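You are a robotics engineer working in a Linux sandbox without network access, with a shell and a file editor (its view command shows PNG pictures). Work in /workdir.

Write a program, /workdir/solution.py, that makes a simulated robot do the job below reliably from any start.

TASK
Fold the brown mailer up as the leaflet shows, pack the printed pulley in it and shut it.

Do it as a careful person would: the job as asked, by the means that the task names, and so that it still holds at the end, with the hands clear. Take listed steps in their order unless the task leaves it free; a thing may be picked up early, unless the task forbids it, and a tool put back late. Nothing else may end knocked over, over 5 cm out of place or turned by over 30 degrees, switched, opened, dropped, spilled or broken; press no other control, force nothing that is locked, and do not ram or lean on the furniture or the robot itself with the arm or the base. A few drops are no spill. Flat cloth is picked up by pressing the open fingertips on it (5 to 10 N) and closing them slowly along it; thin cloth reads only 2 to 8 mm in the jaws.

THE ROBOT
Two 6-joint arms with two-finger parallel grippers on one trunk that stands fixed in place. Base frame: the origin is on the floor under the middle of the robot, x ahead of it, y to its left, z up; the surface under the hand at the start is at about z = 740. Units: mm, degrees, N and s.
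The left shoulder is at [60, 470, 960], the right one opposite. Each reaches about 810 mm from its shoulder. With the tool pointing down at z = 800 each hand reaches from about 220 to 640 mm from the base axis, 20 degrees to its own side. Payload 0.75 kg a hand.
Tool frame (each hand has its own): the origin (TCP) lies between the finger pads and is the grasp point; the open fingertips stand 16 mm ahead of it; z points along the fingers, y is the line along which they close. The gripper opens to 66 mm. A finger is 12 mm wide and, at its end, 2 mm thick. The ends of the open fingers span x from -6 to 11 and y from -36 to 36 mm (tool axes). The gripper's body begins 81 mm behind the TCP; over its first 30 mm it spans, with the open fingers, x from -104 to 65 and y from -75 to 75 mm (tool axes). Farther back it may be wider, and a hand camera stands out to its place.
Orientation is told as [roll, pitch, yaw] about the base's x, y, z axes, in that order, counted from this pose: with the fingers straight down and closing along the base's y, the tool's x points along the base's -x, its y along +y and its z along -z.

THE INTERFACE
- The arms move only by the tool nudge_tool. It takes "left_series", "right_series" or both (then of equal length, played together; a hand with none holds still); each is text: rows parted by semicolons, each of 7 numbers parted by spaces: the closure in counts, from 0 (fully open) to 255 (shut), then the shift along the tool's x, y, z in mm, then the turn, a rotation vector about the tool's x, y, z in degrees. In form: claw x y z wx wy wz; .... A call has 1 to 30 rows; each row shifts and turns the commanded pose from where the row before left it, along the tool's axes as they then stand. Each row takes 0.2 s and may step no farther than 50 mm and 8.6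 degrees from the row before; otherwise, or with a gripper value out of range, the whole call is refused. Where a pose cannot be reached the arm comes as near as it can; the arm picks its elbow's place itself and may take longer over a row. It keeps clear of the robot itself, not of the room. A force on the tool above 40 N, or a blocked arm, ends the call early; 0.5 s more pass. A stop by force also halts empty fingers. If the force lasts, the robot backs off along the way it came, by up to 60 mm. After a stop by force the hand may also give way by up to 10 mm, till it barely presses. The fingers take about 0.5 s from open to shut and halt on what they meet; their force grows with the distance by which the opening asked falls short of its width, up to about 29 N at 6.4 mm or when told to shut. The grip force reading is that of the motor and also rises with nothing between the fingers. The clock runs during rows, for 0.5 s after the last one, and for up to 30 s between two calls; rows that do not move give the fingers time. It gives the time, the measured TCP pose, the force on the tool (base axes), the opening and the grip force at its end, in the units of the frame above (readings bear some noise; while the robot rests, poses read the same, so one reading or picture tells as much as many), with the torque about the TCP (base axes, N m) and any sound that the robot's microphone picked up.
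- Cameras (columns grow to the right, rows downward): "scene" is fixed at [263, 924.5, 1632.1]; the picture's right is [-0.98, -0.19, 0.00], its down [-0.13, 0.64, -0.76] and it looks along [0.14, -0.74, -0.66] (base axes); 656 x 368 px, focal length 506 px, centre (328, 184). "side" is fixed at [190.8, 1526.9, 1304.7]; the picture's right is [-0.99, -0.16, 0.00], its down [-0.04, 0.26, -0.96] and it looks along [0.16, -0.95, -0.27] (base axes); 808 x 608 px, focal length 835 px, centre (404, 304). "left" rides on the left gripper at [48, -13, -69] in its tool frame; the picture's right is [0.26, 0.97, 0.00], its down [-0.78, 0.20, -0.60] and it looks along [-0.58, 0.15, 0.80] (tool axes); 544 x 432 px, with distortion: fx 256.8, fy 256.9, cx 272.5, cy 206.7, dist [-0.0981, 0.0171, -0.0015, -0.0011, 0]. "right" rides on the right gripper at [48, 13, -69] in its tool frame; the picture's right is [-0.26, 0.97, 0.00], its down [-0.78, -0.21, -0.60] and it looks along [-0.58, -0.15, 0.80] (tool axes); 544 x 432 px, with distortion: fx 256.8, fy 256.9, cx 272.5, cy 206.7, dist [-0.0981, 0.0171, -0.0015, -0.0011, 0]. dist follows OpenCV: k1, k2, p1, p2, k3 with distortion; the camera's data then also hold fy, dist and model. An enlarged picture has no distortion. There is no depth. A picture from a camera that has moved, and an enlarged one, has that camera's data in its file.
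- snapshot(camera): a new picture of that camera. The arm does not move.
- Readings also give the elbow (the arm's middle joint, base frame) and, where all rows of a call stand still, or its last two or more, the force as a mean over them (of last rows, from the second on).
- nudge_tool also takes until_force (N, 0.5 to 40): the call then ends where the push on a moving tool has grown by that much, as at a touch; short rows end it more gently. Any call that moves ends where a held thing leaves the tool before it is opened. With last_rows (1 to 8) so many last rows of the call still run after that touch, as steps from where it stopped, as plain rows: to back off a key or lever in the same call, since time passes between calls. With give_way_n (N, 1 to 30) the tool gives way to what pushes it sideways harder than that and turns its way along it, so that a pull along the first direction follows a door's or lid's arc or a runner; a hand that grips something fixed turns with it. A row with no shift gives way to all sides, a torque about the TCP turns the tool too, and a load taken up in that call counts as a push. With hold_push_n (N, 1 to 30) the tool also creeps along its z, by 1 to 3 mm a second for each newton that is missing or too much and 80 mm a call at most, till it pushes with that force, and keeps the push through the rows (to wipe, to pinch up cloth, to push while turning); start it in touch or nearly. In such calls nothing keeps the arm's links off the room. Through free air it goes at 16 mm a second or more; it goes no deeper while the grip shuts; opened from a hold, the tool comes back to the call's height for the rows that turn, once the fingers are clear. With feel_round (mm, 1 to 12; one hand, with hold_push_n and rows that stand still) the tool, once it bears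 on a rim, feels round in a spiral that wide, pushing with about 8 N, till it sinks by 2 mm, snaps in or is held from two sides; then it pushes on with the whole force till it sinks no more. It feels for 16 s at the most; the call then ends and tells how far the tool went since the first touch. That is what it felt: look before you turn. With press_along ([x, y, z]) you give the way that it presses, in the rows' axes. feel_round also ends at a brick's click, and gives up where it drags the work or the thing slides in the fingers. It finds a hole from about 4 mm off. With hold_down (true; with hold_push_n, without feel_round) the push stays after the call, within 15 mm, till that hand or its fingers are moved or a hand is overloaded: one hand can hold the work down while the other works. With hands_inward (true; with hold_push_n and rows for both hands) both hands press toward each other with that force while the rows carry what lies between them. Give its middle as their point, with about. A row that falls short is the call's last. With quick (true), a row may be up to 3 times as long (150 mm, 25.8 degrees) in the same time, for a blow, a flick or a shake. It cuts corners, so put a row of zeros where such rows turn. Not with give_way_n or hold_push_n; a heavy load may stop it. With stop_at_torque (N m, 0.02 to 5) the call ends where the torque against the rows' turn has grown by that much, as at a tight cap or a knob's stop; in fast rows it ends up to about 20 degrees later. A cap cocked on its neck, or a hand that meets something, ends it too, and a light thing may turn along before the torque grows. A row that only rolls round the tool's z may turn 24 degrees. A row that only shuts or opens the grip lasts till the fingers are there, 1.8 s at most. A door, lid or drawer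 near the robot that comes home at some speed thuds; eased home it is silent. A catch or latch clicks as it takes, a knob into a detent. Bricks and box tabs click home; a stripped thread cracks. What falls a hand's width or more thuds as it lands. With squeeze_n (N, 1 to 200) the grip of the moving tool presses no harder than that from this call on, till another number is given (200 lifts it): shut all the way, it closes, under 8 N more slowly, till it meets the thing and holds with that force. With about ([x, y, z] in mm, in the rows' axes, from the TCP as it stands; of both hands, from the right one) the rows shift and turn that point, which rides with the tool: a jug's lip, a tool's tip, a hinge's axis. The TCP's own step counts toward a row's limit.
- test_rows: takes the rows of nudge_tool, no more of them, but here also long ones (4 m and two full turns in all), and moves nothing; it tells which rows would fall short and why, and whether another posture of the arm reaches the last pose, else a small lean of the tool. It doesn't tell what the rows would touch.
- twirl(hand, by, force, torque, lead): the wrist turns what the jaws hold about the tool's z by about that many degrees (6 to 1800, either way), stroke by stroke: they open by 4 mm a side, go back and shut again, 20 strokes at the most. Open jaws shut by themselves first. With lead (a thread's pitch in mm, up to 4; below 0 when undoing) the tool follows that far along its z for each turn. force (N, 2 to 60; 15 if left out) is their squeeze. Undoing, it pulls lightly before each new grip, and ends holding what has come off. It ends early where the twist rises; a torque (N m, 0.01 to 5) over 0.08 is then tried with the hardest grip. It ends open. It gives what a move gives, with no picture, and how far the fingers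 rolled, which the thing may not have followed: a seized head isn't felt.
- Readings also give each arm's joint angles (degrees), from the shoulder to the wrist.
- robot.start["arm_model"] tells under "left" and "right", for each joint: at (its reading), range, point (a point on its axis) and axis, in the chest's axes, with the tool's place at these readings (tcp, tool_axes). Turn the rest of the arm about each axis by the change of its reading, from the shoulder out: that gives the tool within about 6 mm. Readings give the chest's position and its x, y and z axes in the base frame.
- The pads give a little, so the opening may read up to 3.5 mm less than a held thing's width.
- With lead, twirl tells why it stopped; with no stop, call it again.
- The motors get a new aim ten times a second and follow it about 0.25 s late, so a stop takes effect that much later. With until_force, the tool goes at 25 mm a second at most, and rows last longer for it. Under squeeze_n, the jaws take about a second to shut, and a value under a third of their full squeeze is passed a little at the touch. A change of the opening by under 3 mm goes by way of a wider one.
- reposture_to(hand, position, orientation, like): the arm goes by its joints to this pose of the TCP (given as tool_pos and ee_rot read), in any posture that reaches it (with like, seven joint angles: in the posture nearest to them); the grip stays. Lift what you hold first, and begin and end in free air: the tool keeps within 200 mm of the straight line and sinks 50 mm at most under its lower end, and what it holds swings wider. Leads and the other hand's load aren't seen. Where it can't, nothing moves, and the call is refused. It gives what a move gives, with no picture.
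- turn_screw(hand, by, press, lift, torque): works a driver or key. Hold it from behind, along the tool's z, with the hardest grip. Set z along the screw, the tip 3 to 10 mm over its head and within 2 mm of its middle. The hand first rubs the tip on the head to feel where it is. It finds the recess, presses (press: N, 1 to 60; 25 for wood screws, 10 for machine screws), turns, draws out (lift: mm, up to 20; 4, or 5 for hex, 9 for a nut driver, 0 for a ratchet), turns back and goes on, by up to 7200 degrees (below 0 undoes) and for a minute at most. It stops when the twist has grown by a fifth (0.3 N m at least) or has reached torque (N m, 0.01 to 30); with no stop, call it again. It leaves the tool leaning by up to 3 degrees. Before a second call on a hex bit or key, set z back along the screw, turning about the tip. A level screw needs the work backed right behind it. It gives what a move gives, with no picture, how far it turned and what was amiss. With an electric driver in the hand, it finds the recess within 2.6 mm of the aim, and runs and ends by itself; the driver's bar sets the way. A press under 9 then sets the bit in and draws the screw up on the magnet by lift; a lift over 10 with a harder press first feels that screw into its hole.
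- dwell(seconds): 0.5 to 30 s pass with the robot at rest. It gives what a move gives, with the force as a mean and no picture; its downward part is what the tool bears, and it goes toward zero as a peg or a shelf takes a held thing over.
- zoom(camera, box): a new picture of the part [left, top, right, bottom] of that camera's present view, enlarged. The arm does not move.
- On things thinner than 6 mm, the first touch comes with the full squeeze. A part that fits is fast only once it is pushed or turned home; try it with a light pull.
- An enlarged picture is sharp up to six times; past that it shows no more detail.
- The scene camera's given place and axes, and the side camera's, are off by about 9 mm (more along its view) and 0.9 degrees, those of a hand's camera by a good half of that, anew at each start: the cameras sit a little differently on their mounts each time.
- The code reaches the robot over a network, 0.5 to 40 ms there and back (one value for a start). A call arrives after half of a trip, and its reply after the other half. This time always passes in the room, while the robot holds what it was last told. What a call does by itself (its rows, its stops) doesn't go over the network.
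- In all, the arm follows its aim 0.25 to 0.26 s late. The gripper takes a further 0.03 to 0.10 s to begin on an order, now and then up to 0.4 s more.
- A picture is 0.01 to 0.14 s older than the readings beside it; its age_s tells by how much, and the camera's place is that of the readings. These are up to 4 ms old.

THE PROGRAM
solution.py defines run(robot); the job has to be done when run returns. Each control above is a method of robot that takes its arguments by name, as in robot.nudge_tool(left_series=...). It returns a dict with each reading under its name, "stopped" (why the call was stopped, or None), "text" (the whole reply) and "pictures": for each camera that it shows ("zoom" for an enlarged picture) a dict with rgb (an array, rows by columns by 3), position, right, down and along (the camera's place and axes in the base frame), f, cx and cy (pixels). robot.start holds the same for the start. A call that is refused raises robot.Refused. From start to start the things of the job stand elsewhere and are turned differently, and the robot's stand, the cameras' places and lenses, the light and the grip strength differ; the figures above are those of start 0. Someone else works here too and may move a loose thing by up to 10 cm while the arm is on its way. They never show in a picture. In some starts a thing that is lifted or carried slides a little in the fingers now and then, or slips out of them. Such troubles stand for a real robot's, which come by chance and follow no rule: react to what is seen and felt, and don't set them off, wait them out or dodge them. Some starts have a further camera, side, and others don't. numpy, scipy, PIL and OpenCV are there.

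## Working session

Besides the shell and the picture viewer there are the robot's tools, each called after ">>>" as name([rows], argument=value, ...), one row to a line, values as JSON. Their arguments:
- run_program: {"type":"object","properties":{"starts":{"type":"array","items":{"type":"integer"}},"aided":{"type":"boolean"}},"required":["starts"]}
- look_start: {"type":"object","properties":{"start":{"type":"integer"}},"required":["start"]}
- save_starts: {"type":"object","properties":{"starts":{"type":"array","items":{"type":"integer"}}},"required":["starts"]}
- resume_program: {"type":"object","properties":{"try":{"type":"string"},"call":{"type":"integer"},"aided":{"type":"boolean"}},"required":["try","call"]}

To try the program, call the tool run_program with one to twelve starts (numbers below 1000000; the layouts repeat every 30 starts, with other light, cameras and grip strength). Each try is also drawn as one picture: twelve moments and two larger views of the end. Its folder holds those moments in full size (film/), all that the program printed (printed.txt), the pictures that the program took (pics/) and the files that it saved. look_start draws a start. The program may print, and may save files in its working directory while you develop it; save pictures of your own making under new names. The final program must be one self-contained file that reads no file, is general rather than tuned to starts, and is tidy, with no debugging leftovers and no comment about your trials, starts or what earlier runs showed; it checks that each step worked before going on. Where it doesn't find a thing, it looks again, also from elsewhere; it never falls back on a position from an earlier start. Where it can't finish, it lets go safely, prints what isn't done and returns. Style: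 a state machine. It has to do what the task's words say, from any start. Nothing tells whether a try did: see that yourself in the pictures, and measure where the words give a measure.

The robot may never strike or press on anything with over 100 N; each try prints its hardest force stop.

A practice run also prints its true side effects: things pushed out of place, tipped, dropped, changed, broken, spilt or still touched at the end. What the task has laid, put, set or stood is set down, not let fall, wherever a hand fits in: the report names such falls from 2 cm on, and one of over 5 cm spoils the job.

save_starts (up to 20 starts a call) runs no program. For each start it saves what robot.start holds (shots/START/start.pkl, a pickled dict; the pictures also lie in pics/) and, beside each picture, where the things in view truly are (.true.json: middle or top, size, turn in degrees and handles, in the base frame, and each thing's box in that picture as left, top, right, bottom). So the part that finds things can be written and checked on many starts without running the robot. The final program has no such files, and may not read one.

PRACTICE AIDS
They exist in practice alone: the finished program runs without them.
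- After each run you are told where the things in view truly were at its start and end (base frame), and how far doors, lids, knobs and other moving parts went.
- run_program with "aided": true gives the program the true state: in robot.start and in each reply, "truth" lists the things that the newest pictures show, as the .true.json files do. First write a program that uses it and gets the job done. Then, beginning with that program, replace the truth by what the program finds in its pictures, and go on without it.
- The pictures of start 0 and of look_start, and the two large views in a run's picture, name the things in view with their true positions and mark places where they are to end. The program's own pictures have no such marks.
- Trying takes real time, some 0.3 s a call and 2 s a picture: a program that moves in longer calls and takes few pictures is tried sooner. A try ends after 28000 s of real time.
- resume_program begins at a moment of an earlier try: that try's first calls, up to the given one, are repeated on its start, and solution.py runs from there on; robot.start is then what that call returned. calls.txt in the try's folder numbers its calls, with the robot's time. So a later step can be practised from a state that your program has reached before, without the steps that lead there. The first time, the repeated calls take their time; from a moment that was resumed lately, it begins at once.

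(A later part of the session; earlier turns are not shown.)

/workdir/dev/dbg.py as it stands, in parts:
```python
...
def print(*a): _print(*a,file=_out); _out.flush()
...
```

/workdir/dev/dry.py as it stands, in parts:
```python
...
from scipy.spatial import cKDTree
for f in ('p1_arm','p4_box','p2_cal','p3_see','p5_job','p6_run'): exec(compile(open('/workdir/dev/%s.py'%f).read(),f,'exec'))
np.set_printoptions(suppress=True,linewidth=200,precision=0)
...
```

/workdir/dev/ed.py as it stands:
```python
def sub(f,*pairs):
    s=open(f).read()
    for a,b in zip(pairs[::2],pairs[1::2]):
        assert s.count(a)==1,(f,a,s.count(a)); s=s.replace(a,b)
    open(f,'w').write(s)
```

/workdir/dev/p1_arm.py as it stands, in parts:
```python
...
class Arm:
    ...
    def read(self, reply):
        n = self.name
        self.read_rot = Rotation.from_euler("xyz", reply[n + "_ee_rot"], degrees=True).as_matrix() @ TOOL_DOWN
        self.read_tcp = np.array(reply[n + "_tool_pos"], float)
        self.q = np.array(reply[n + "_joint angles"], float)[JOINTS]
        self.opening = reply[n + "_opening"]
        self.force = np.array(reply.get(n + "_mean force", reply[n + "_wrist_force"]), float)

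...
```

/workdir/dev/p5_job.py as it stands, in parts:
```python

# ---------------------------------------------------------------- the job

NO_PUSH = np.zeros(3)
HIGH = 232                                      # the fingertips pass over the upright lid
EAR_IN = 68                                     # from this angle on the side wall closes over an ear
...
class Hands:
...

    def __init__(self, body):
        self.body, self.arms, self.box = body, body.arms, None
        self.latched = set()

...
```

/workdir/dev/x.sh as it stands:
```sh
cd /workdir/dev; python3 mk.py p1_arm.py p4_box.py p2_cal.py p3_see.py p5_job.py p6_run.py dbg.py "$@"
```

```bash
cd /workdir; for d in runs/058_*; do echo $d; grep -E "  home|heard:|dragged #.* o " $d/out.txt | cut -c1-90; done
```

```text
runs/058_start60
  # 264 heard: click, click
   dragged #264 [-15 83 5] o 8.9 Fz -2 [89.8, 80.8, 99.6] [377.0, -25.0, 742.0]
   home #276 [-12 85 57] o 0.0 Fz 16 [89.5, 89.1, 91.4] [377.0, -25.0, 743.0]
  # 308 heard: click, click
   dragged #308 [-16 -86 4] o 8.9 Fz 1 [90.0, 80.7, 99.7] [377.0, -24.0, 742.0]
   home #316 [-10 -85 57] o 0.0 Fz 17 [89.5, 91.2, 89.3] [378.0, -23.0, 745.0]
runs/058_start63
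   dragged #254 [-18 84 14] o 8.3 Fz 15 [90.0, 71.3, 108.8] [385.0, -22.0, 741.0]
   dragged #259 [-18 84 13] o 8.3 Fz 15 [90.0, 73.5, 106.8] [384.0, -23.0, 741.0]
   dragged #264 [-18 84 14] o 8.3 Fz 13 [89.9, 75.5, 104.8] [384.0, -23.0, 741.0]
   dragged #269 [-18 84 14] o 8.3 Fz 15 [90.0, 78.0, 102.4] [383.0, -22.0, 741.0]
   dragged #274 [-17 84 15] o 8.3 Fz 14 [89.9, 79.1, 101.3] [382.0, -22.0, 741.0]
  # 286 heard: click, click
   home #286 [-12 87 56] o 0.0 Fz 15 [89.5, 89.0, 91.5] [384.0, -22.0, 744.0]
   dragged #322 [-16 -87 14] o 8.3 Fz 17 [90.2, 72.1, 108.0] [385.0, -20.0, 741.0]
   dragged #327 [-15 -88 14] o 8.3 Fz 18 [90.1, 78.6, 101.8] [385.0, -21.0, 741.0]
  # 332 heard: click, click
   dragged #332 [-15 -88 13] o 8.3 Fz 16 [90.4, 79.7, 100.7] [385.0, -21.0, 741.0]
   home #344 [-12 -84 57] o 0.0 Fz 17 [89.5, 89.2, 91.3] [385.0, -21.0, 742.0]
runs/058_start64
  # 273 heard: click, click
   dragged #273 [-14 84 17] o 8.6 Fz 15 [90.4, 80.2, 100.2] [383.0, -19.0, 741.0]
   home #281 [-11 85 56] o 0.0 Fz 17 [89.5, 91.7, 88.8] [384.0, -17.0, 744.0]
   dragged #319 [-15 -86 15] o 8.3 Fz 17 [90.2, 78.5, 101.9] [385.0, -16.0, 741.0]
  # 324 heard: click, click
   dragged #324 [-15 -87 14] o 8.3 Fz 18 [90.4, 79.9, 100.5] [385.0, -16.0, 741.0]
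   home #334 [-12 -85 55] o 0.0 Fz 17 [89.5, 89.0, 91.5] [387.0, -16.0, 743.0]
runs/058_start65
   dragged #252 [-15 81 15] o 8.4 Fz 16 [89.9, 71.6, 108.5] [378.0, -26.0, 741.0]
   dragged #257 [-18 81 12] o 8.4 Fz 9 [89.7, 78.0, 102.4] [376.0, -26.0, 741.0]
   dragged #262 [-18 81 14] o 8.4 Fz 12 [89.7, 79.3, 101.1] [375.0, -25.0, 741.0]
  # 267 heard: click, click
   dragged #267 [-17 81 12] o 8.4 Fz 10 [89.8, 80.2, 100.3] [374.0, -25.0, 741.0]
   home #278 [-13 84 55] o 0.0 Fz 16 [89.5, 85.4, 95.0] [376.0, -25.0, 743.0]
   dragged #313 [-16 -85 14] o 8.4 Fz 19 [90.0, 73.0, 107.2] [375.0, -25.0, 741.0]
   dragged #318 [-16 -85 15] o 8.4 Fz 19 [90.0, 77.3, 103.1] [375.0, -25.0, 741.0]
   dragged #323 [-16 -85 15] o 8.4 Fz 18 [90.0, 79.8, 100.6] [375.0, -25.0, 741.0]
  # 324 heard: click, click
   dragged #328 [-16 -85 15] o 8.4 Fz 18 [90.3, 81.3, 99.2] [375.0, -25.0, 741.0]
   home #336 [-10 -83 57] o 0.0 Fz 17 [89.5, 89.6, 90.8] [376.0, -26.0, 743.0]
runs/058_start66
  # 263 heard: click, click
   dragged #263 [-18 83 4] o 9.0 Fz -0 [89.6, 80.3, 100.1] [373.0, -15.0, 742.0]
   home #274 [-11 85 57] o 0.0 Fz 16 [89.5, 88.3, 92.1] [373.0, -15.0, 744.0]
  # 309 heard: click, click
   dragged #309 [-15 -86 5] o 9.0 Fz 3 [90.0, 81.4, 99.0] [372.0, -14.0, 741.0]
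   home #321 [-11 -86 57] o 0.0 Fz 16 [89.5, 89.0, 91.5] [373.0, -15.0, 744.0]
runs/058_start72
  # 302 heard: click, click
   dragged #302 [-14 84 4] o 9.0 Fz 1 [89.6, 80.2, 100.2] [385.0, -13.0, 741.0]
   home #310 [-12 84 57] o 0.0 Fz 16 [89.5, 88.5, 92.0] [385.0, -13.0, 743.0]
  # 345 heard: click, click
   dragged #345 [-14 -86 4] o 9.0 Fz 0 [89.6, 80.4, 100.0] [384.0, -11.0, 742.0]
   home #357 [-14 -86 55] o 0.0 Fz 15 [89.5, 88.6, 91.9] [385.0, -13.0, 743.0]
runs/058_start75
   dragged #263 [-17 84 8] o 8.3 Fz 9 [90.0, 71.4, 108.7] [372.0, -15.0, 741.0]
  # 268 heard: click, click
   dragged #268 [-15 85 13] o 8.4 Fz 15 [90.4, 79.8, 100.6] [371.0, -15.0, 741.0]
   home #276 [-12 84 57] o 0.0 Fz 17 [89.5, 90.7, 89.8] [372.0, -14.0, 744.0]
   dragged #314 [-17 -86 13] o 8.4 Fz 17 [90.4, 77.4, 103.0] [371.0, -14.0, 741.0]
  # 319 heard: click, click
   dragged #319 [-15 -86 14] o 8.4 Fz 20 [90.4, 79.7, 100.8] [372.0, -14.0, 741.0]
   home #327 [-11 -85 56] o 0.0 Fz 16 [89.5, 90.3, 90.2] [372.0, -15.0, 744.0]
runs/058_start76
   dragged #251 [-17 83 12] o 8.2 Fz 10 [89.9, 71.5, 108.6] [378.0, -13.0, 741.0]
   dragged #256 [-18 82 13] o 8.5 Fz 13 [89.8, 78.7, 101.7] [376.0, -13.0, 741.0]
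  # 261 heard: click, click
   dragged #261 [-17 83 14] o 8.5 Fz 14 [89.8, 80.2, 100.3] [375.0, -13.0, 741.0]
   home #273 [-10 85 57] o 0.0 Fz 16 [89.5, 88.4, 92.1] [376.0, -13.0, 742.0]
   dragged #308 [-16 -86 15] o 8.5 Fz 16 [90.2, 73.4, 106.8] [375.0, -11.0, 741.0]
   dragged #313 [-15 -86 15] o 8.5 Fz 17 [90.1, 76.1, 104.2] [375.0, -11.0, 741.0]
   dragged #318 [-15 -86 15] o 8.5 Fz 18 [90.3, 79.0, 101.4] [375.0, -11.0, 741.0]
  # 323 heard: click, click
   dragged #323 [-15 -87 15] o 8.5 Fz 18 [90.4, 79.6, 100.9] [375.0, -11.0, 741.0]
   home #335 [-12 -85 55] o 0.0 Fz 16 [89.5, 88.0, 92.5] [375.0, -12.0, 742.0]
runs/058_start77
   dragged #253 [-19 81 13] o 8.3 Fz 10 [89.9, 72.2, 108.0] [382.0, -27.0, 741.0]
   dragged #258 [-19 81 13] o 8.3 Fz 10 [89.9, 79.5, 100.9] [380.0, -27.0, 741.0]
  # 259 heard: click, click
   dragged #263 [-18 81 12] o 8.3 Fz 10 [89.9, 81.2, 99.3] [378.0, -26.0, 741.0]
   home #275 [-11 85 57] o 0.0 Fz 16 [89.5, 81.1, 98.0] [378.0, -27.0, 742.0]
   dragged #311 [-17 -85 14] o 8.3 Fz 16 [90.1, 77.6, 102.8] [379.0, -27.0, 741.0]
  # 316 heard: click, click
   dragged #316 [-16 -86 14] o 8.3 Fz 18 [90.2, 79.7, 100.7] [379.0, -27.0, 741.0]
   home #324 [-11 -85 56] o 0.0 Fz 17 [89.5, 90.2, 90.3] [379.0, -28.0, 744.0]
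runs/058_start97
   dragged #337 [-0.8 87 4] o 9.6 Fz 1 [89.8, 73.9, 106.3] [373.0, -171.0, 742.0]
   dragged #342 [-1.9 87 5] o 9.6 Fz 4 [89.7, 77.4, 102.9] [373.0, -171.0, 741.0]
   dragged #347 [-0.7 87 4] o 9.6 Fz -0 [89.7, 78.8, 101.6] [373.0, -171.0, 742.0]
  # 352 heard: click, click
   dragged #352 [0.4 87 5] o 9.6 Fz -0 [89.6, 80.4, 100.0] [374.0, -171.0, 742.0]
   home #364 [-12 87 56] o 0.0 Fz 17 [89.4, 83.5, 95.6] [374.0, -171.0, 745.0]
  # 402 heard: click, click
   dragged #402 [-18 -83 4] o 9.0 Fz 1 [89.7, 80.2, 100.2] [370.0, -168.0, 742.0]
   home #410 [-11 -84 57] o 0.0 Fz 17 [89.5, 88.4, 92.1] [370.0, -169.0, 743.0]
```

```bash
cd /workdir/dev; cat ed.py; cat > fin.py <<'EOF'
import re,ast,sys
DBG='rep|fine|note|keep|dump|looked|cp'
src=''.join(open('/workdir/dev/'+f).read() for f in 'p1_arm.py p4_box.py p2_cal.py p3_see.py p5_job.py p6_run.py'.split())
out=[]
for l in src.split('\n'):
    if re.match(r'\s*(%s)\('%DBG,l): continue
    out.append(re.sub(r'; (%s)\(.*$'%DBG,'',l).rstrip())
s=re.sub(r'\n{4,}','\n\n\n','\n'.join(out)).strip('\n')+'\n'
s=re.sub(r'\n+\n# -----------',r'\n\n\n# -----------',s)
tree=ast.parse(s)
# crude lint: undefined and unused names
import builtins
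top={n.id for t in tree.body if isinstance(t,ast.Assign) for x in t.targets for n in ast.walk(x) if isinstance(n,ast.Name)}|{t.name for t in tree.body if isinstance(t,(ast.FunctionDef,ast.ClassDef))}|{a.asname or a.name for t in tree.body if isinstance(t,(ast.Import,ast.ImportFrom)) for a in t.names}
loads={n.id for n in ast.walk(tree) if isinstance(n,ast.Name) and isinstance(n.ctx,ast.Load)}
attrs={n.attr for n in ast.walk(tree) if isinstance(n,ast.Attribute) and isinstance(n.ctx,ast.Load)}
print('unused top',top-loads-{'run'})
print('unused attrs',{n.attr for n in ast.walk(tree) if isinstance(n,ast.Attribute) and isinstance(n.ctx,ast.Store)}-attrs)
fns=[f for t in tree.body for f in ([t] if isinstance(t,ast.FunctionDef) else t.body if isinstance(t,ast.ClassDef) else []) if isinstance(f,ast.FunctionDef)]
print('unused methods',{f.name for f in fns}-attrs-loads-{'run','__init__'})
for f in fns:
    st={n.id for n in ast.walk(f) if isinstance(n,ast.Name) and isinstance(n.ctx,ast.Store)}|{a.arg for a in ast.walk(f) if isinstance(a,ast.arg)}|{g.name for g in ast.walk(f) if isinstance(g,(ast.FunctionDef,ast.ExceptHandler)) and g is not f}
    ld={n.id for n in ast.walk(f) if isinstance(n,ast.Name) and isinstance(n.ctx,ast.Load)}
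    if st-ld-{'_','self'}: print(f.name,'unused',st-ld-{'_','self'})
    if ld-st-top-set(dir(builtins)): print(f.name,'UNDEFINED',ld-st-top-set(dir(builtins)))
for i,l in enumerate(s.split('\n')):
    if len(l)>120: print(i+1,len(l),l.strip()[:150])
open(sys.argv[1] if len(sys.argv)>1 else '/workdir/dev/final.py','w').write(s); print(s.count('\n'),'lines')
EOF
python3 fin.py
```

```text
def sub(f,*pairs):
    s=open(f).read()
    for a,b in zip(pairs[::2],pairs[1::2]):
        assert s.count(a)==1,(f,a,s.count(a)); s=s.replace(a,b)
    open(f,'w').write(s)
unused top set()
unused attrs {'force'}
unused methods set()
settle unused {'attempt'}
lift_edge unused {'attempt'}
pinch_side unused {'attempt'}
315 131 if not where or jolts > 2 or not (self.arms[where[2]].opening > 1 if "left the tool" in stop else where[2] in bearing):
320 122 rows = {h: [(*r[first][:3], r[first][3] * f) for f in (0.25, 0.5, 0.75)] + r[first:] for h, r in rows.items()}
473 129 return [a[seen] for a in (EDGE_PANEL, EDGE_POINT + face * UP, points, tangents * sense, np.isinf(np.minimum(near, far)))]
600 125 TABLE_GRID = np.stack(np.meshgrid(np.arange(60, 900, GRID), np.arange(-600, 600, GRID), TABLE_Z, indexing="ij"), -1)[:, :, 0]
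704 123 return area_score(views, b) + edge_score(views, b) - sum(min(abs(b.angles[n] - expected[n]) / 5, 3) for n in names)
727 122 return np.concatenate([((view.project(turned(rots[panel], flat) + shifts[panel], camera) - hits) * normals).sum(1)
744 131 x = least_squares(lambda x: np.r_[robust(gaps(x), reach / 4) * weights, 1.5 * x / spread], x, x_scale=spread, max_nfev=6).x
775 132 count, labels = cv2.connectedComponents(cv2.morphologyEx((view.green > 0.17).astype(np.uint8), cv2.MORPH_OPEN, np.ones((3, 3))))
776 131 rims = np.array([(PULLEY_RADIUS * cosd(a), PULLEY_RADIUS * sind(a), z) for a in range(0, 360, 15) for z in (0, PULLEY_HEIGHT)])
846 121 on_table = np.array([(68, 100), (68, 0), (68, -100), (-40, s * 100), (-54, -s * 58)]) @ turn([0, 0, 5 * s])[:2, :2].T
922 124 self.body.move({h: Pose(vec(*arm.aim[0][:2], TABLE_Z + HIGH + 30), opening=66) for h, arm in self.arms.items()}, 15)
943 135 return Pose(box.at(u, s * 68, z), Mailer(box.place / 3).tool(0, s * 25, (0, s)), 0, vec(*np.clip(pull[:2], -4, 4), -force))
947 130 between = [Mailer(box.place + (place - box.place) * vec(1.12, 1.12, 1.4) * f, box.angles) for f in np.linspace(0.2, 1, 5)]
961 131 return finger_at(b.at(u, s * v, MID + lead, panel) + shift, rot, out, 66, force * b.frame(panel)[0] @ vec(0, -s, 0.15))
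997 145 return Pose(b.at(e * 76, s * v, MID, ear), b.frame(ear)[0] @ tool_axes([-e * sind(skew), -s * cosd(skew), 0], x=[-1, 0, 0]), opening)
1004 156 self.go(hand, [finger_at(box.at(e * 76, s * 146, 8), rot, out, 44), finger_at(box.at(e * 76, s * 130, 7), rot, out, 44), on_ear(start, 110, 44)], 8)
1025 122 return finger_at(point, box.tool(-3, s * 10, (0, -s)), -box.axes[:, 0], np.interp(angle, [60, 120], [66, 36]))
1038 164 b = box.folded({wing: np.interp(angle, [12, 40, 105, 146], [32, 8, 5, -14]), "back": angle, "lid": np.interp(angle, [12, 35, 100, 160], [0, 6, 4, -9])
1040 139 return Pose(b.at(186, s * v, MID, wing), b.frame(wing)[0] @ tool_axes([-sind(skew), -s * cosd(skew), 0], x=[1, 0, 0]), opening)
1050 127 self.travel({h: Pose(box.at(-55, k * 165, 150), box.tool(0, k * 15, (-0.4, k * 0.9))) for h, k in SIDE.items()}, 0)
1135 140 twist, lean, slope, overlap, gap = (np.interp(rise, [20, 88], ends) for ends in ((90, 0), (45, 26), (56, 88), (20, 28), (5, 2)))
1216 135 return Pose(b.at(u, s * 110, MID, wing), b.frame(wing)[0] @ tool_axes([-cosd(18), -s * sind(18), 0], x=[0, s, 0]), opening)
1262 145 self.go(hand, [Pose(box.at(u, s * v, z) + grasp) for u, v, z in ((-28, 150, 19), (-28, 140, 66), (-28, 0, 66), (-8, 0, 58), (5, 0, 25))])
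1278 134 self.go(hand, [Pose(push=NO_PUSH), Pose(self.box.at(5, SIDE[hand] * 88, 70)), Pose(self.box.at(5, SIDE[hand] * 130, 90))], 12)
1286 122 return Pose(b.at(236, s * v, MID, "flap"), rot @ tool_axes([-sind(6), -s * cosd(6), 0], x=[1, 0, 0]), opening)
1312 122 point = box.folded({"lid": lid, "flap": flap}).at(np.interp(lid, [58, 70], [245, 240]), -s * 38, -gap, "flap")
1323 134 way = ((0, 0), (12, 78), (14, 93), (17, 103), (22, 108), (28, 110), (35, 111), (42, 112), (49, 112), (55, 112), (58, 112))
1475 122 shut = a["lid"] + a["back"] > 173 and a["flap"] > 75 and ("lid" in self.latched or self.tries["shut the lid"] > 1)
1481 127 (a["back"] > 70, "fold the back wall", ["back", "lid", "floor", lead + " back ear"], self.fold_back, closer, lead)]
1488 121 steps += [(winged[h], "fold the %s wing" % h, [h + " wing"], self.fold_wing, h) for h in (closer, OTHER[closer])]
1571 lines
```

```bash
cd /workdir/dev; cat dry.py t.py; for f in p1_arm p2_cal p3_see p4_box p5_job p6_run; do cmp $f.py old/v58/$f.py; done; cp final.py old/final_v58.py
```

```text
import pickle,sys,inspect
from scipy.spatial import cKDTree
for f in ('p1_arm','p4_box','p2_cal','p3_see','p5_job','p6_run'): exec(compile(open('/workdir/dev/%s.py'%f).read(),f,'exec'))
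np.set_printoptions(suppress=True,linewidth=200,precision=0)
START=pickle.load(open('/workdir/shots/1/start.pkl','rb'))
LOW=[]; WORLD=dict(leaflet=(722,0,-90),pulley=(520,290))
def rep(*a): pass
def cp(*a): pass
def pic(*a,**k): pass
def fine(*a): pass
def note(*a): pass
def boxpts(x,y,s,d=10):
    g=[np.linspace(a,b,max(2,int((b-a)/d)+1)) for a,b in (x,y,s)]; P=np.stack(np.meshgrid(*g,indexing='ij'),-1); m=np.ones(P.shape[:3],bool); m[1:-1,1:-1,1:-1]=False
    P=P[m]; P[:,2]=15.5-P[:,2]; return P
PARTS={'rail':boxpts((-30,20),(-75,75),(97,125)),'cam':boxpts((20,65),(-22,22),(82,105)),'body':boxpts((-28,28),(-32,32),(97,225)),'mount':boxpts((-104,-20),(-25,25),(105,170))}
def fingers(o):
    P=[]
    for s in list(range(0,30,3))+list(range(30,98,8)):
        f=min(s/70,1)
        for x in np.linspace(-1-25*f,9+14*f,3 if s<20 else 5):
            for y in (7*f,2+29*f):
                for k in(-1,1): P.append((x,k*(o/2+y),15.5-s))
    return np.array(P)
def handpts(a):
    tip,R=a.pose; o=66*(1-a.claw/255); F=fingers(o); d={'tip':F[F[:,2]>5],'finger':F[F[:,2]<=5],**PARTS}
    d={k:(P-TIP)@R.T+tip for k,P in d.items()}
    pts=a.chain(a.q)[2]; ax=unit(pts[4]-pts[2]); e1=unit(cross(ax,UP)); e2=cross(ax,e1)
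    d['arm']=np.array([pts[4]-ax*t+28*(e1*cosd(w)+e2*sind(w)) for t in range(-20,200,20) for w in range(0,360,45)])
    return np.vstack(list(d.values())),np.concatenate([[k]*len(P) for k,P in d.items()])
def panel_dist(box,name,P):
    R,t=box.frame(name); L=(P-t)@R; poly=np.array(PANELS[name][3],float); A=poly; B=np.roll(poly,-1,0); D=B-A
    w=L[:,None,:2]-A; f=np.clip((w*D).sum(2)/(D*D).sum(1),0,1); d=np.linalg.norm(w-f[...,None]*D,axis=2).min(1)
    ins=(((A[:,1]>L[:,1:2])!=(B[:,1]>L[:,1:2]))&(w[...,0]<w[...,1]*D[:,0]/np.where(D[:,1]==0,1,D[:,1]))).sum(1)%2==1
    return np.hypot(np.where(ins,0,d),np.maximum(abs(L[:,2]-MID)-MID,0))
class Dry(Body):
    def __init__(s):
        s.start=START; super().__init__(s); s.queue={h:[] for h in HANDS}; s.worst={}; s.rows=0; s.calls=0; s.job=None; s.skip=()
        for h,a in s.arms.items():
            def wrap(a=a,f=a.row_to):
                def g(tip,rot,claw,push):
                    r=f(tip,rot,claw,push); s.queue[a.name].append((a.aim_q.copy(),tip,claw)); return r
                return g
            a.row_to=wrap()
            def wrap2(a=a,f=a.within_reach):
                def g(tip,rot):
                    r=f(tip,rot)
                    if tip[2]<950: s.note('lean'+a.name[0],-np.linalg.norm(turn_of(r@rot.T)),([f.lineno for f in inspect.stack(0) if f.filename=='p5_job' and f.function not in('go','press','follow','travel')][:1] if r is not rot else 0,))
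                    return r
                return g
            a.within_reach=wrap2()
    def take(s,r): s.reply=r
    def dwell(s,**k): return {'stopped':None}
    def snapshot(s,**k): pass
    def note(s,key,val,info):
        if key not in s.worst or val<s.worst[key][0]: s.worst[key]=(val,info)
    def nudge_tool(s,**k):
        fr=[f for f in inspect.stack(0) if f.filename in('p5_job','p6_run') and f.function not in('go','press','follow')]; where='%s:%d'%(fr[0].function,fr[0].lineno) if fr else '-'
        if fr and fr[0].function=='travel' and len(fr)>1: where='tr@%s:%d'%(fr[1].function,fr[1].lineno)
        s.calls+=1
        for i in range(max(map(len,s.queue.values()))):
            s.rows+=1
            for h,Q in s.queue.items():
                if i<len(Q):
                    a=s.arms[h]; q,tip,a.claw=Q[i]; s.note('speed',-abs(q-a.q).max(),(h[0],where)); a.q=q; a.opening=max(47 if 'pack' in where else 5.5,66*(1-a.claw/255))
                    s.note('miss',-np.linalg.norm(a.pose[0]-tip),(h[0],where)); s.note('q5',abs(q[4]),(h[0],where))
                    m=np.minimum(q-a.limits[:,0],a.limits[:,1]-q); s.note('limit',m.min(),(h[0],int(m.argmin())+1,where))
            H={h:handpts(a) for h,a in s.arms.items()}
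            d,j=cKDTree(H['left'][0]).query(H['right'][0]); i0=d.argmin(); s.note('hands',d[i0],(H['left'][1][j[i0]],H['right'][1][i0],where))
            for h,(P,N) in H.items():
                pass
                far=(N!='tip')&(N!='finger'); z=np.where(far,P[:,2]-740,99); s.note('table',z.min(),(h[0],N[z.argmin()],where))
                d=np.hypot(np.maximum(P[:,0]-180,0),np.maximum(abs(P[:,2]-803)-30,0)); s.note('stand',d.min(),(h[0],N[d.argmin()],where))
                Q=(P-vec(*WORLD['leaflet'][:2],740))@turn([0,0,WORLD['leaflet'][2]+90]); d=np.maximum(np.maximum(abs(Q[:,1])-210,(-96.5+Q[:,2]*.5-Q[:,0])*.9),Q[:,2]-265); s.note('leaflet',d.min(),(h[0],N[d.argmin()],where))
                if 'pack' not in where and 'packed' not in s.job.done:
                    Q=P-vec(*WORLD['pulley'],740); r=np.hypot(Q[:,0],Q[:,1]); d=np.minimum(np.maximum(r-24,Q[:,2]-28),np.maximum(r-75,Q[:,2]-10)); s.note('pulley',d.min(),(h[0],N[d.argmin()],where))
                for n in PANELS:
                    if n in s.skip or abs(s.job.box.frame(n)[0][2,2])>.999 and s.job.box.frame(n)[1][2]<741: continue
                    d=panel_dist(s.job.box,n,P); s.note(h[0].upper()+'>'+n,d.min(),(N[d.argmin()],where))
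        s.queue={h:[] for h in HANDS}; s.clicks=2
        return {'stopped':None}
    def report(s,title):
        lim=dict(leanl=-9,leanr=-9,speed=-30,miss=-2.5,q5=10,limit=-1,hands=19,table=9,stand=12,leaflet=10,pulley=5)
        o='; '.join('%s %.0f %s'%(k,v,' '.join(map(str,i))) for k,(v,i) in s.worst.items() if v<lim.get(k,3.5))
        if o: print(title,'|',o)
        s.worst={}
def new(place,**ang):
    b=Dry(); J=Job.__new__(Job); Hands.__init__(J,b); J.box=Mailer(place).folded({k.replace('_',' '):v for k,v in ang.items()}); b.job=J; J.places=[vec(*place),vec(*place) if abs(place[1])<50 else vec(364,50*np.sign(place[1]),5*np.sign(place[1]))]; J.done={'learnt'}; J.tries=Counter()
    J.travel(J.look_poses()); b.worst={}; b.rows=0
    return b,J
from dry import *
import dry
WORLDS={7:dict(leaflet=(561,-530,-123),pulley=(533,20)),8:dict(leaflet=(700,-400,-120),pulley=(593,118))}
if len(sys.argv)>2: WORLD.update(WORLDS.get(int(sys.argv[2]),{}))
only=sys.argv[3] if len(sys.argv)>3 else ''
real=Dry.nudge_tool
def skip(s,**k):
    for h,Q in s.queue.items():
        if Q: a=s.arms[h]; a.q,_,a.claw=Q[-1]; a.opening=max(5.5,66*(1-a.claw/255))
    s.queue={h:[] for h in HANDS}; s.clicks=2; return {'stopped':None}
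for place in eval(sys.argv[1]):
    b,J=new(place); print('#####',place)
    while (st:=J.steps_left()):
        name,_,f,*args=st[0]; on=re.search(only,name); Dry.nudge_tool=real if on else skip
        if 'pulley' in name:
            p=vec(*WORLD['pulley'],744)
            if on: J.travel({'left':J.before_pulley('left',p,120)},0); J.travel({'left':J.before_pulley('left',p,50)},0); J.pack('left',p)
            J.done.add('packed')
        else: J.tries[name]+=1; f(*args)
        b.worst={k:v for k,v in b.worst.items() if on and not('>' in k and v[1][0] in('tip','finger') and not v[1][1].startswith('tr@'))}
        b.report(name); J.travel(J.look_poses()); b.report(' look')
```

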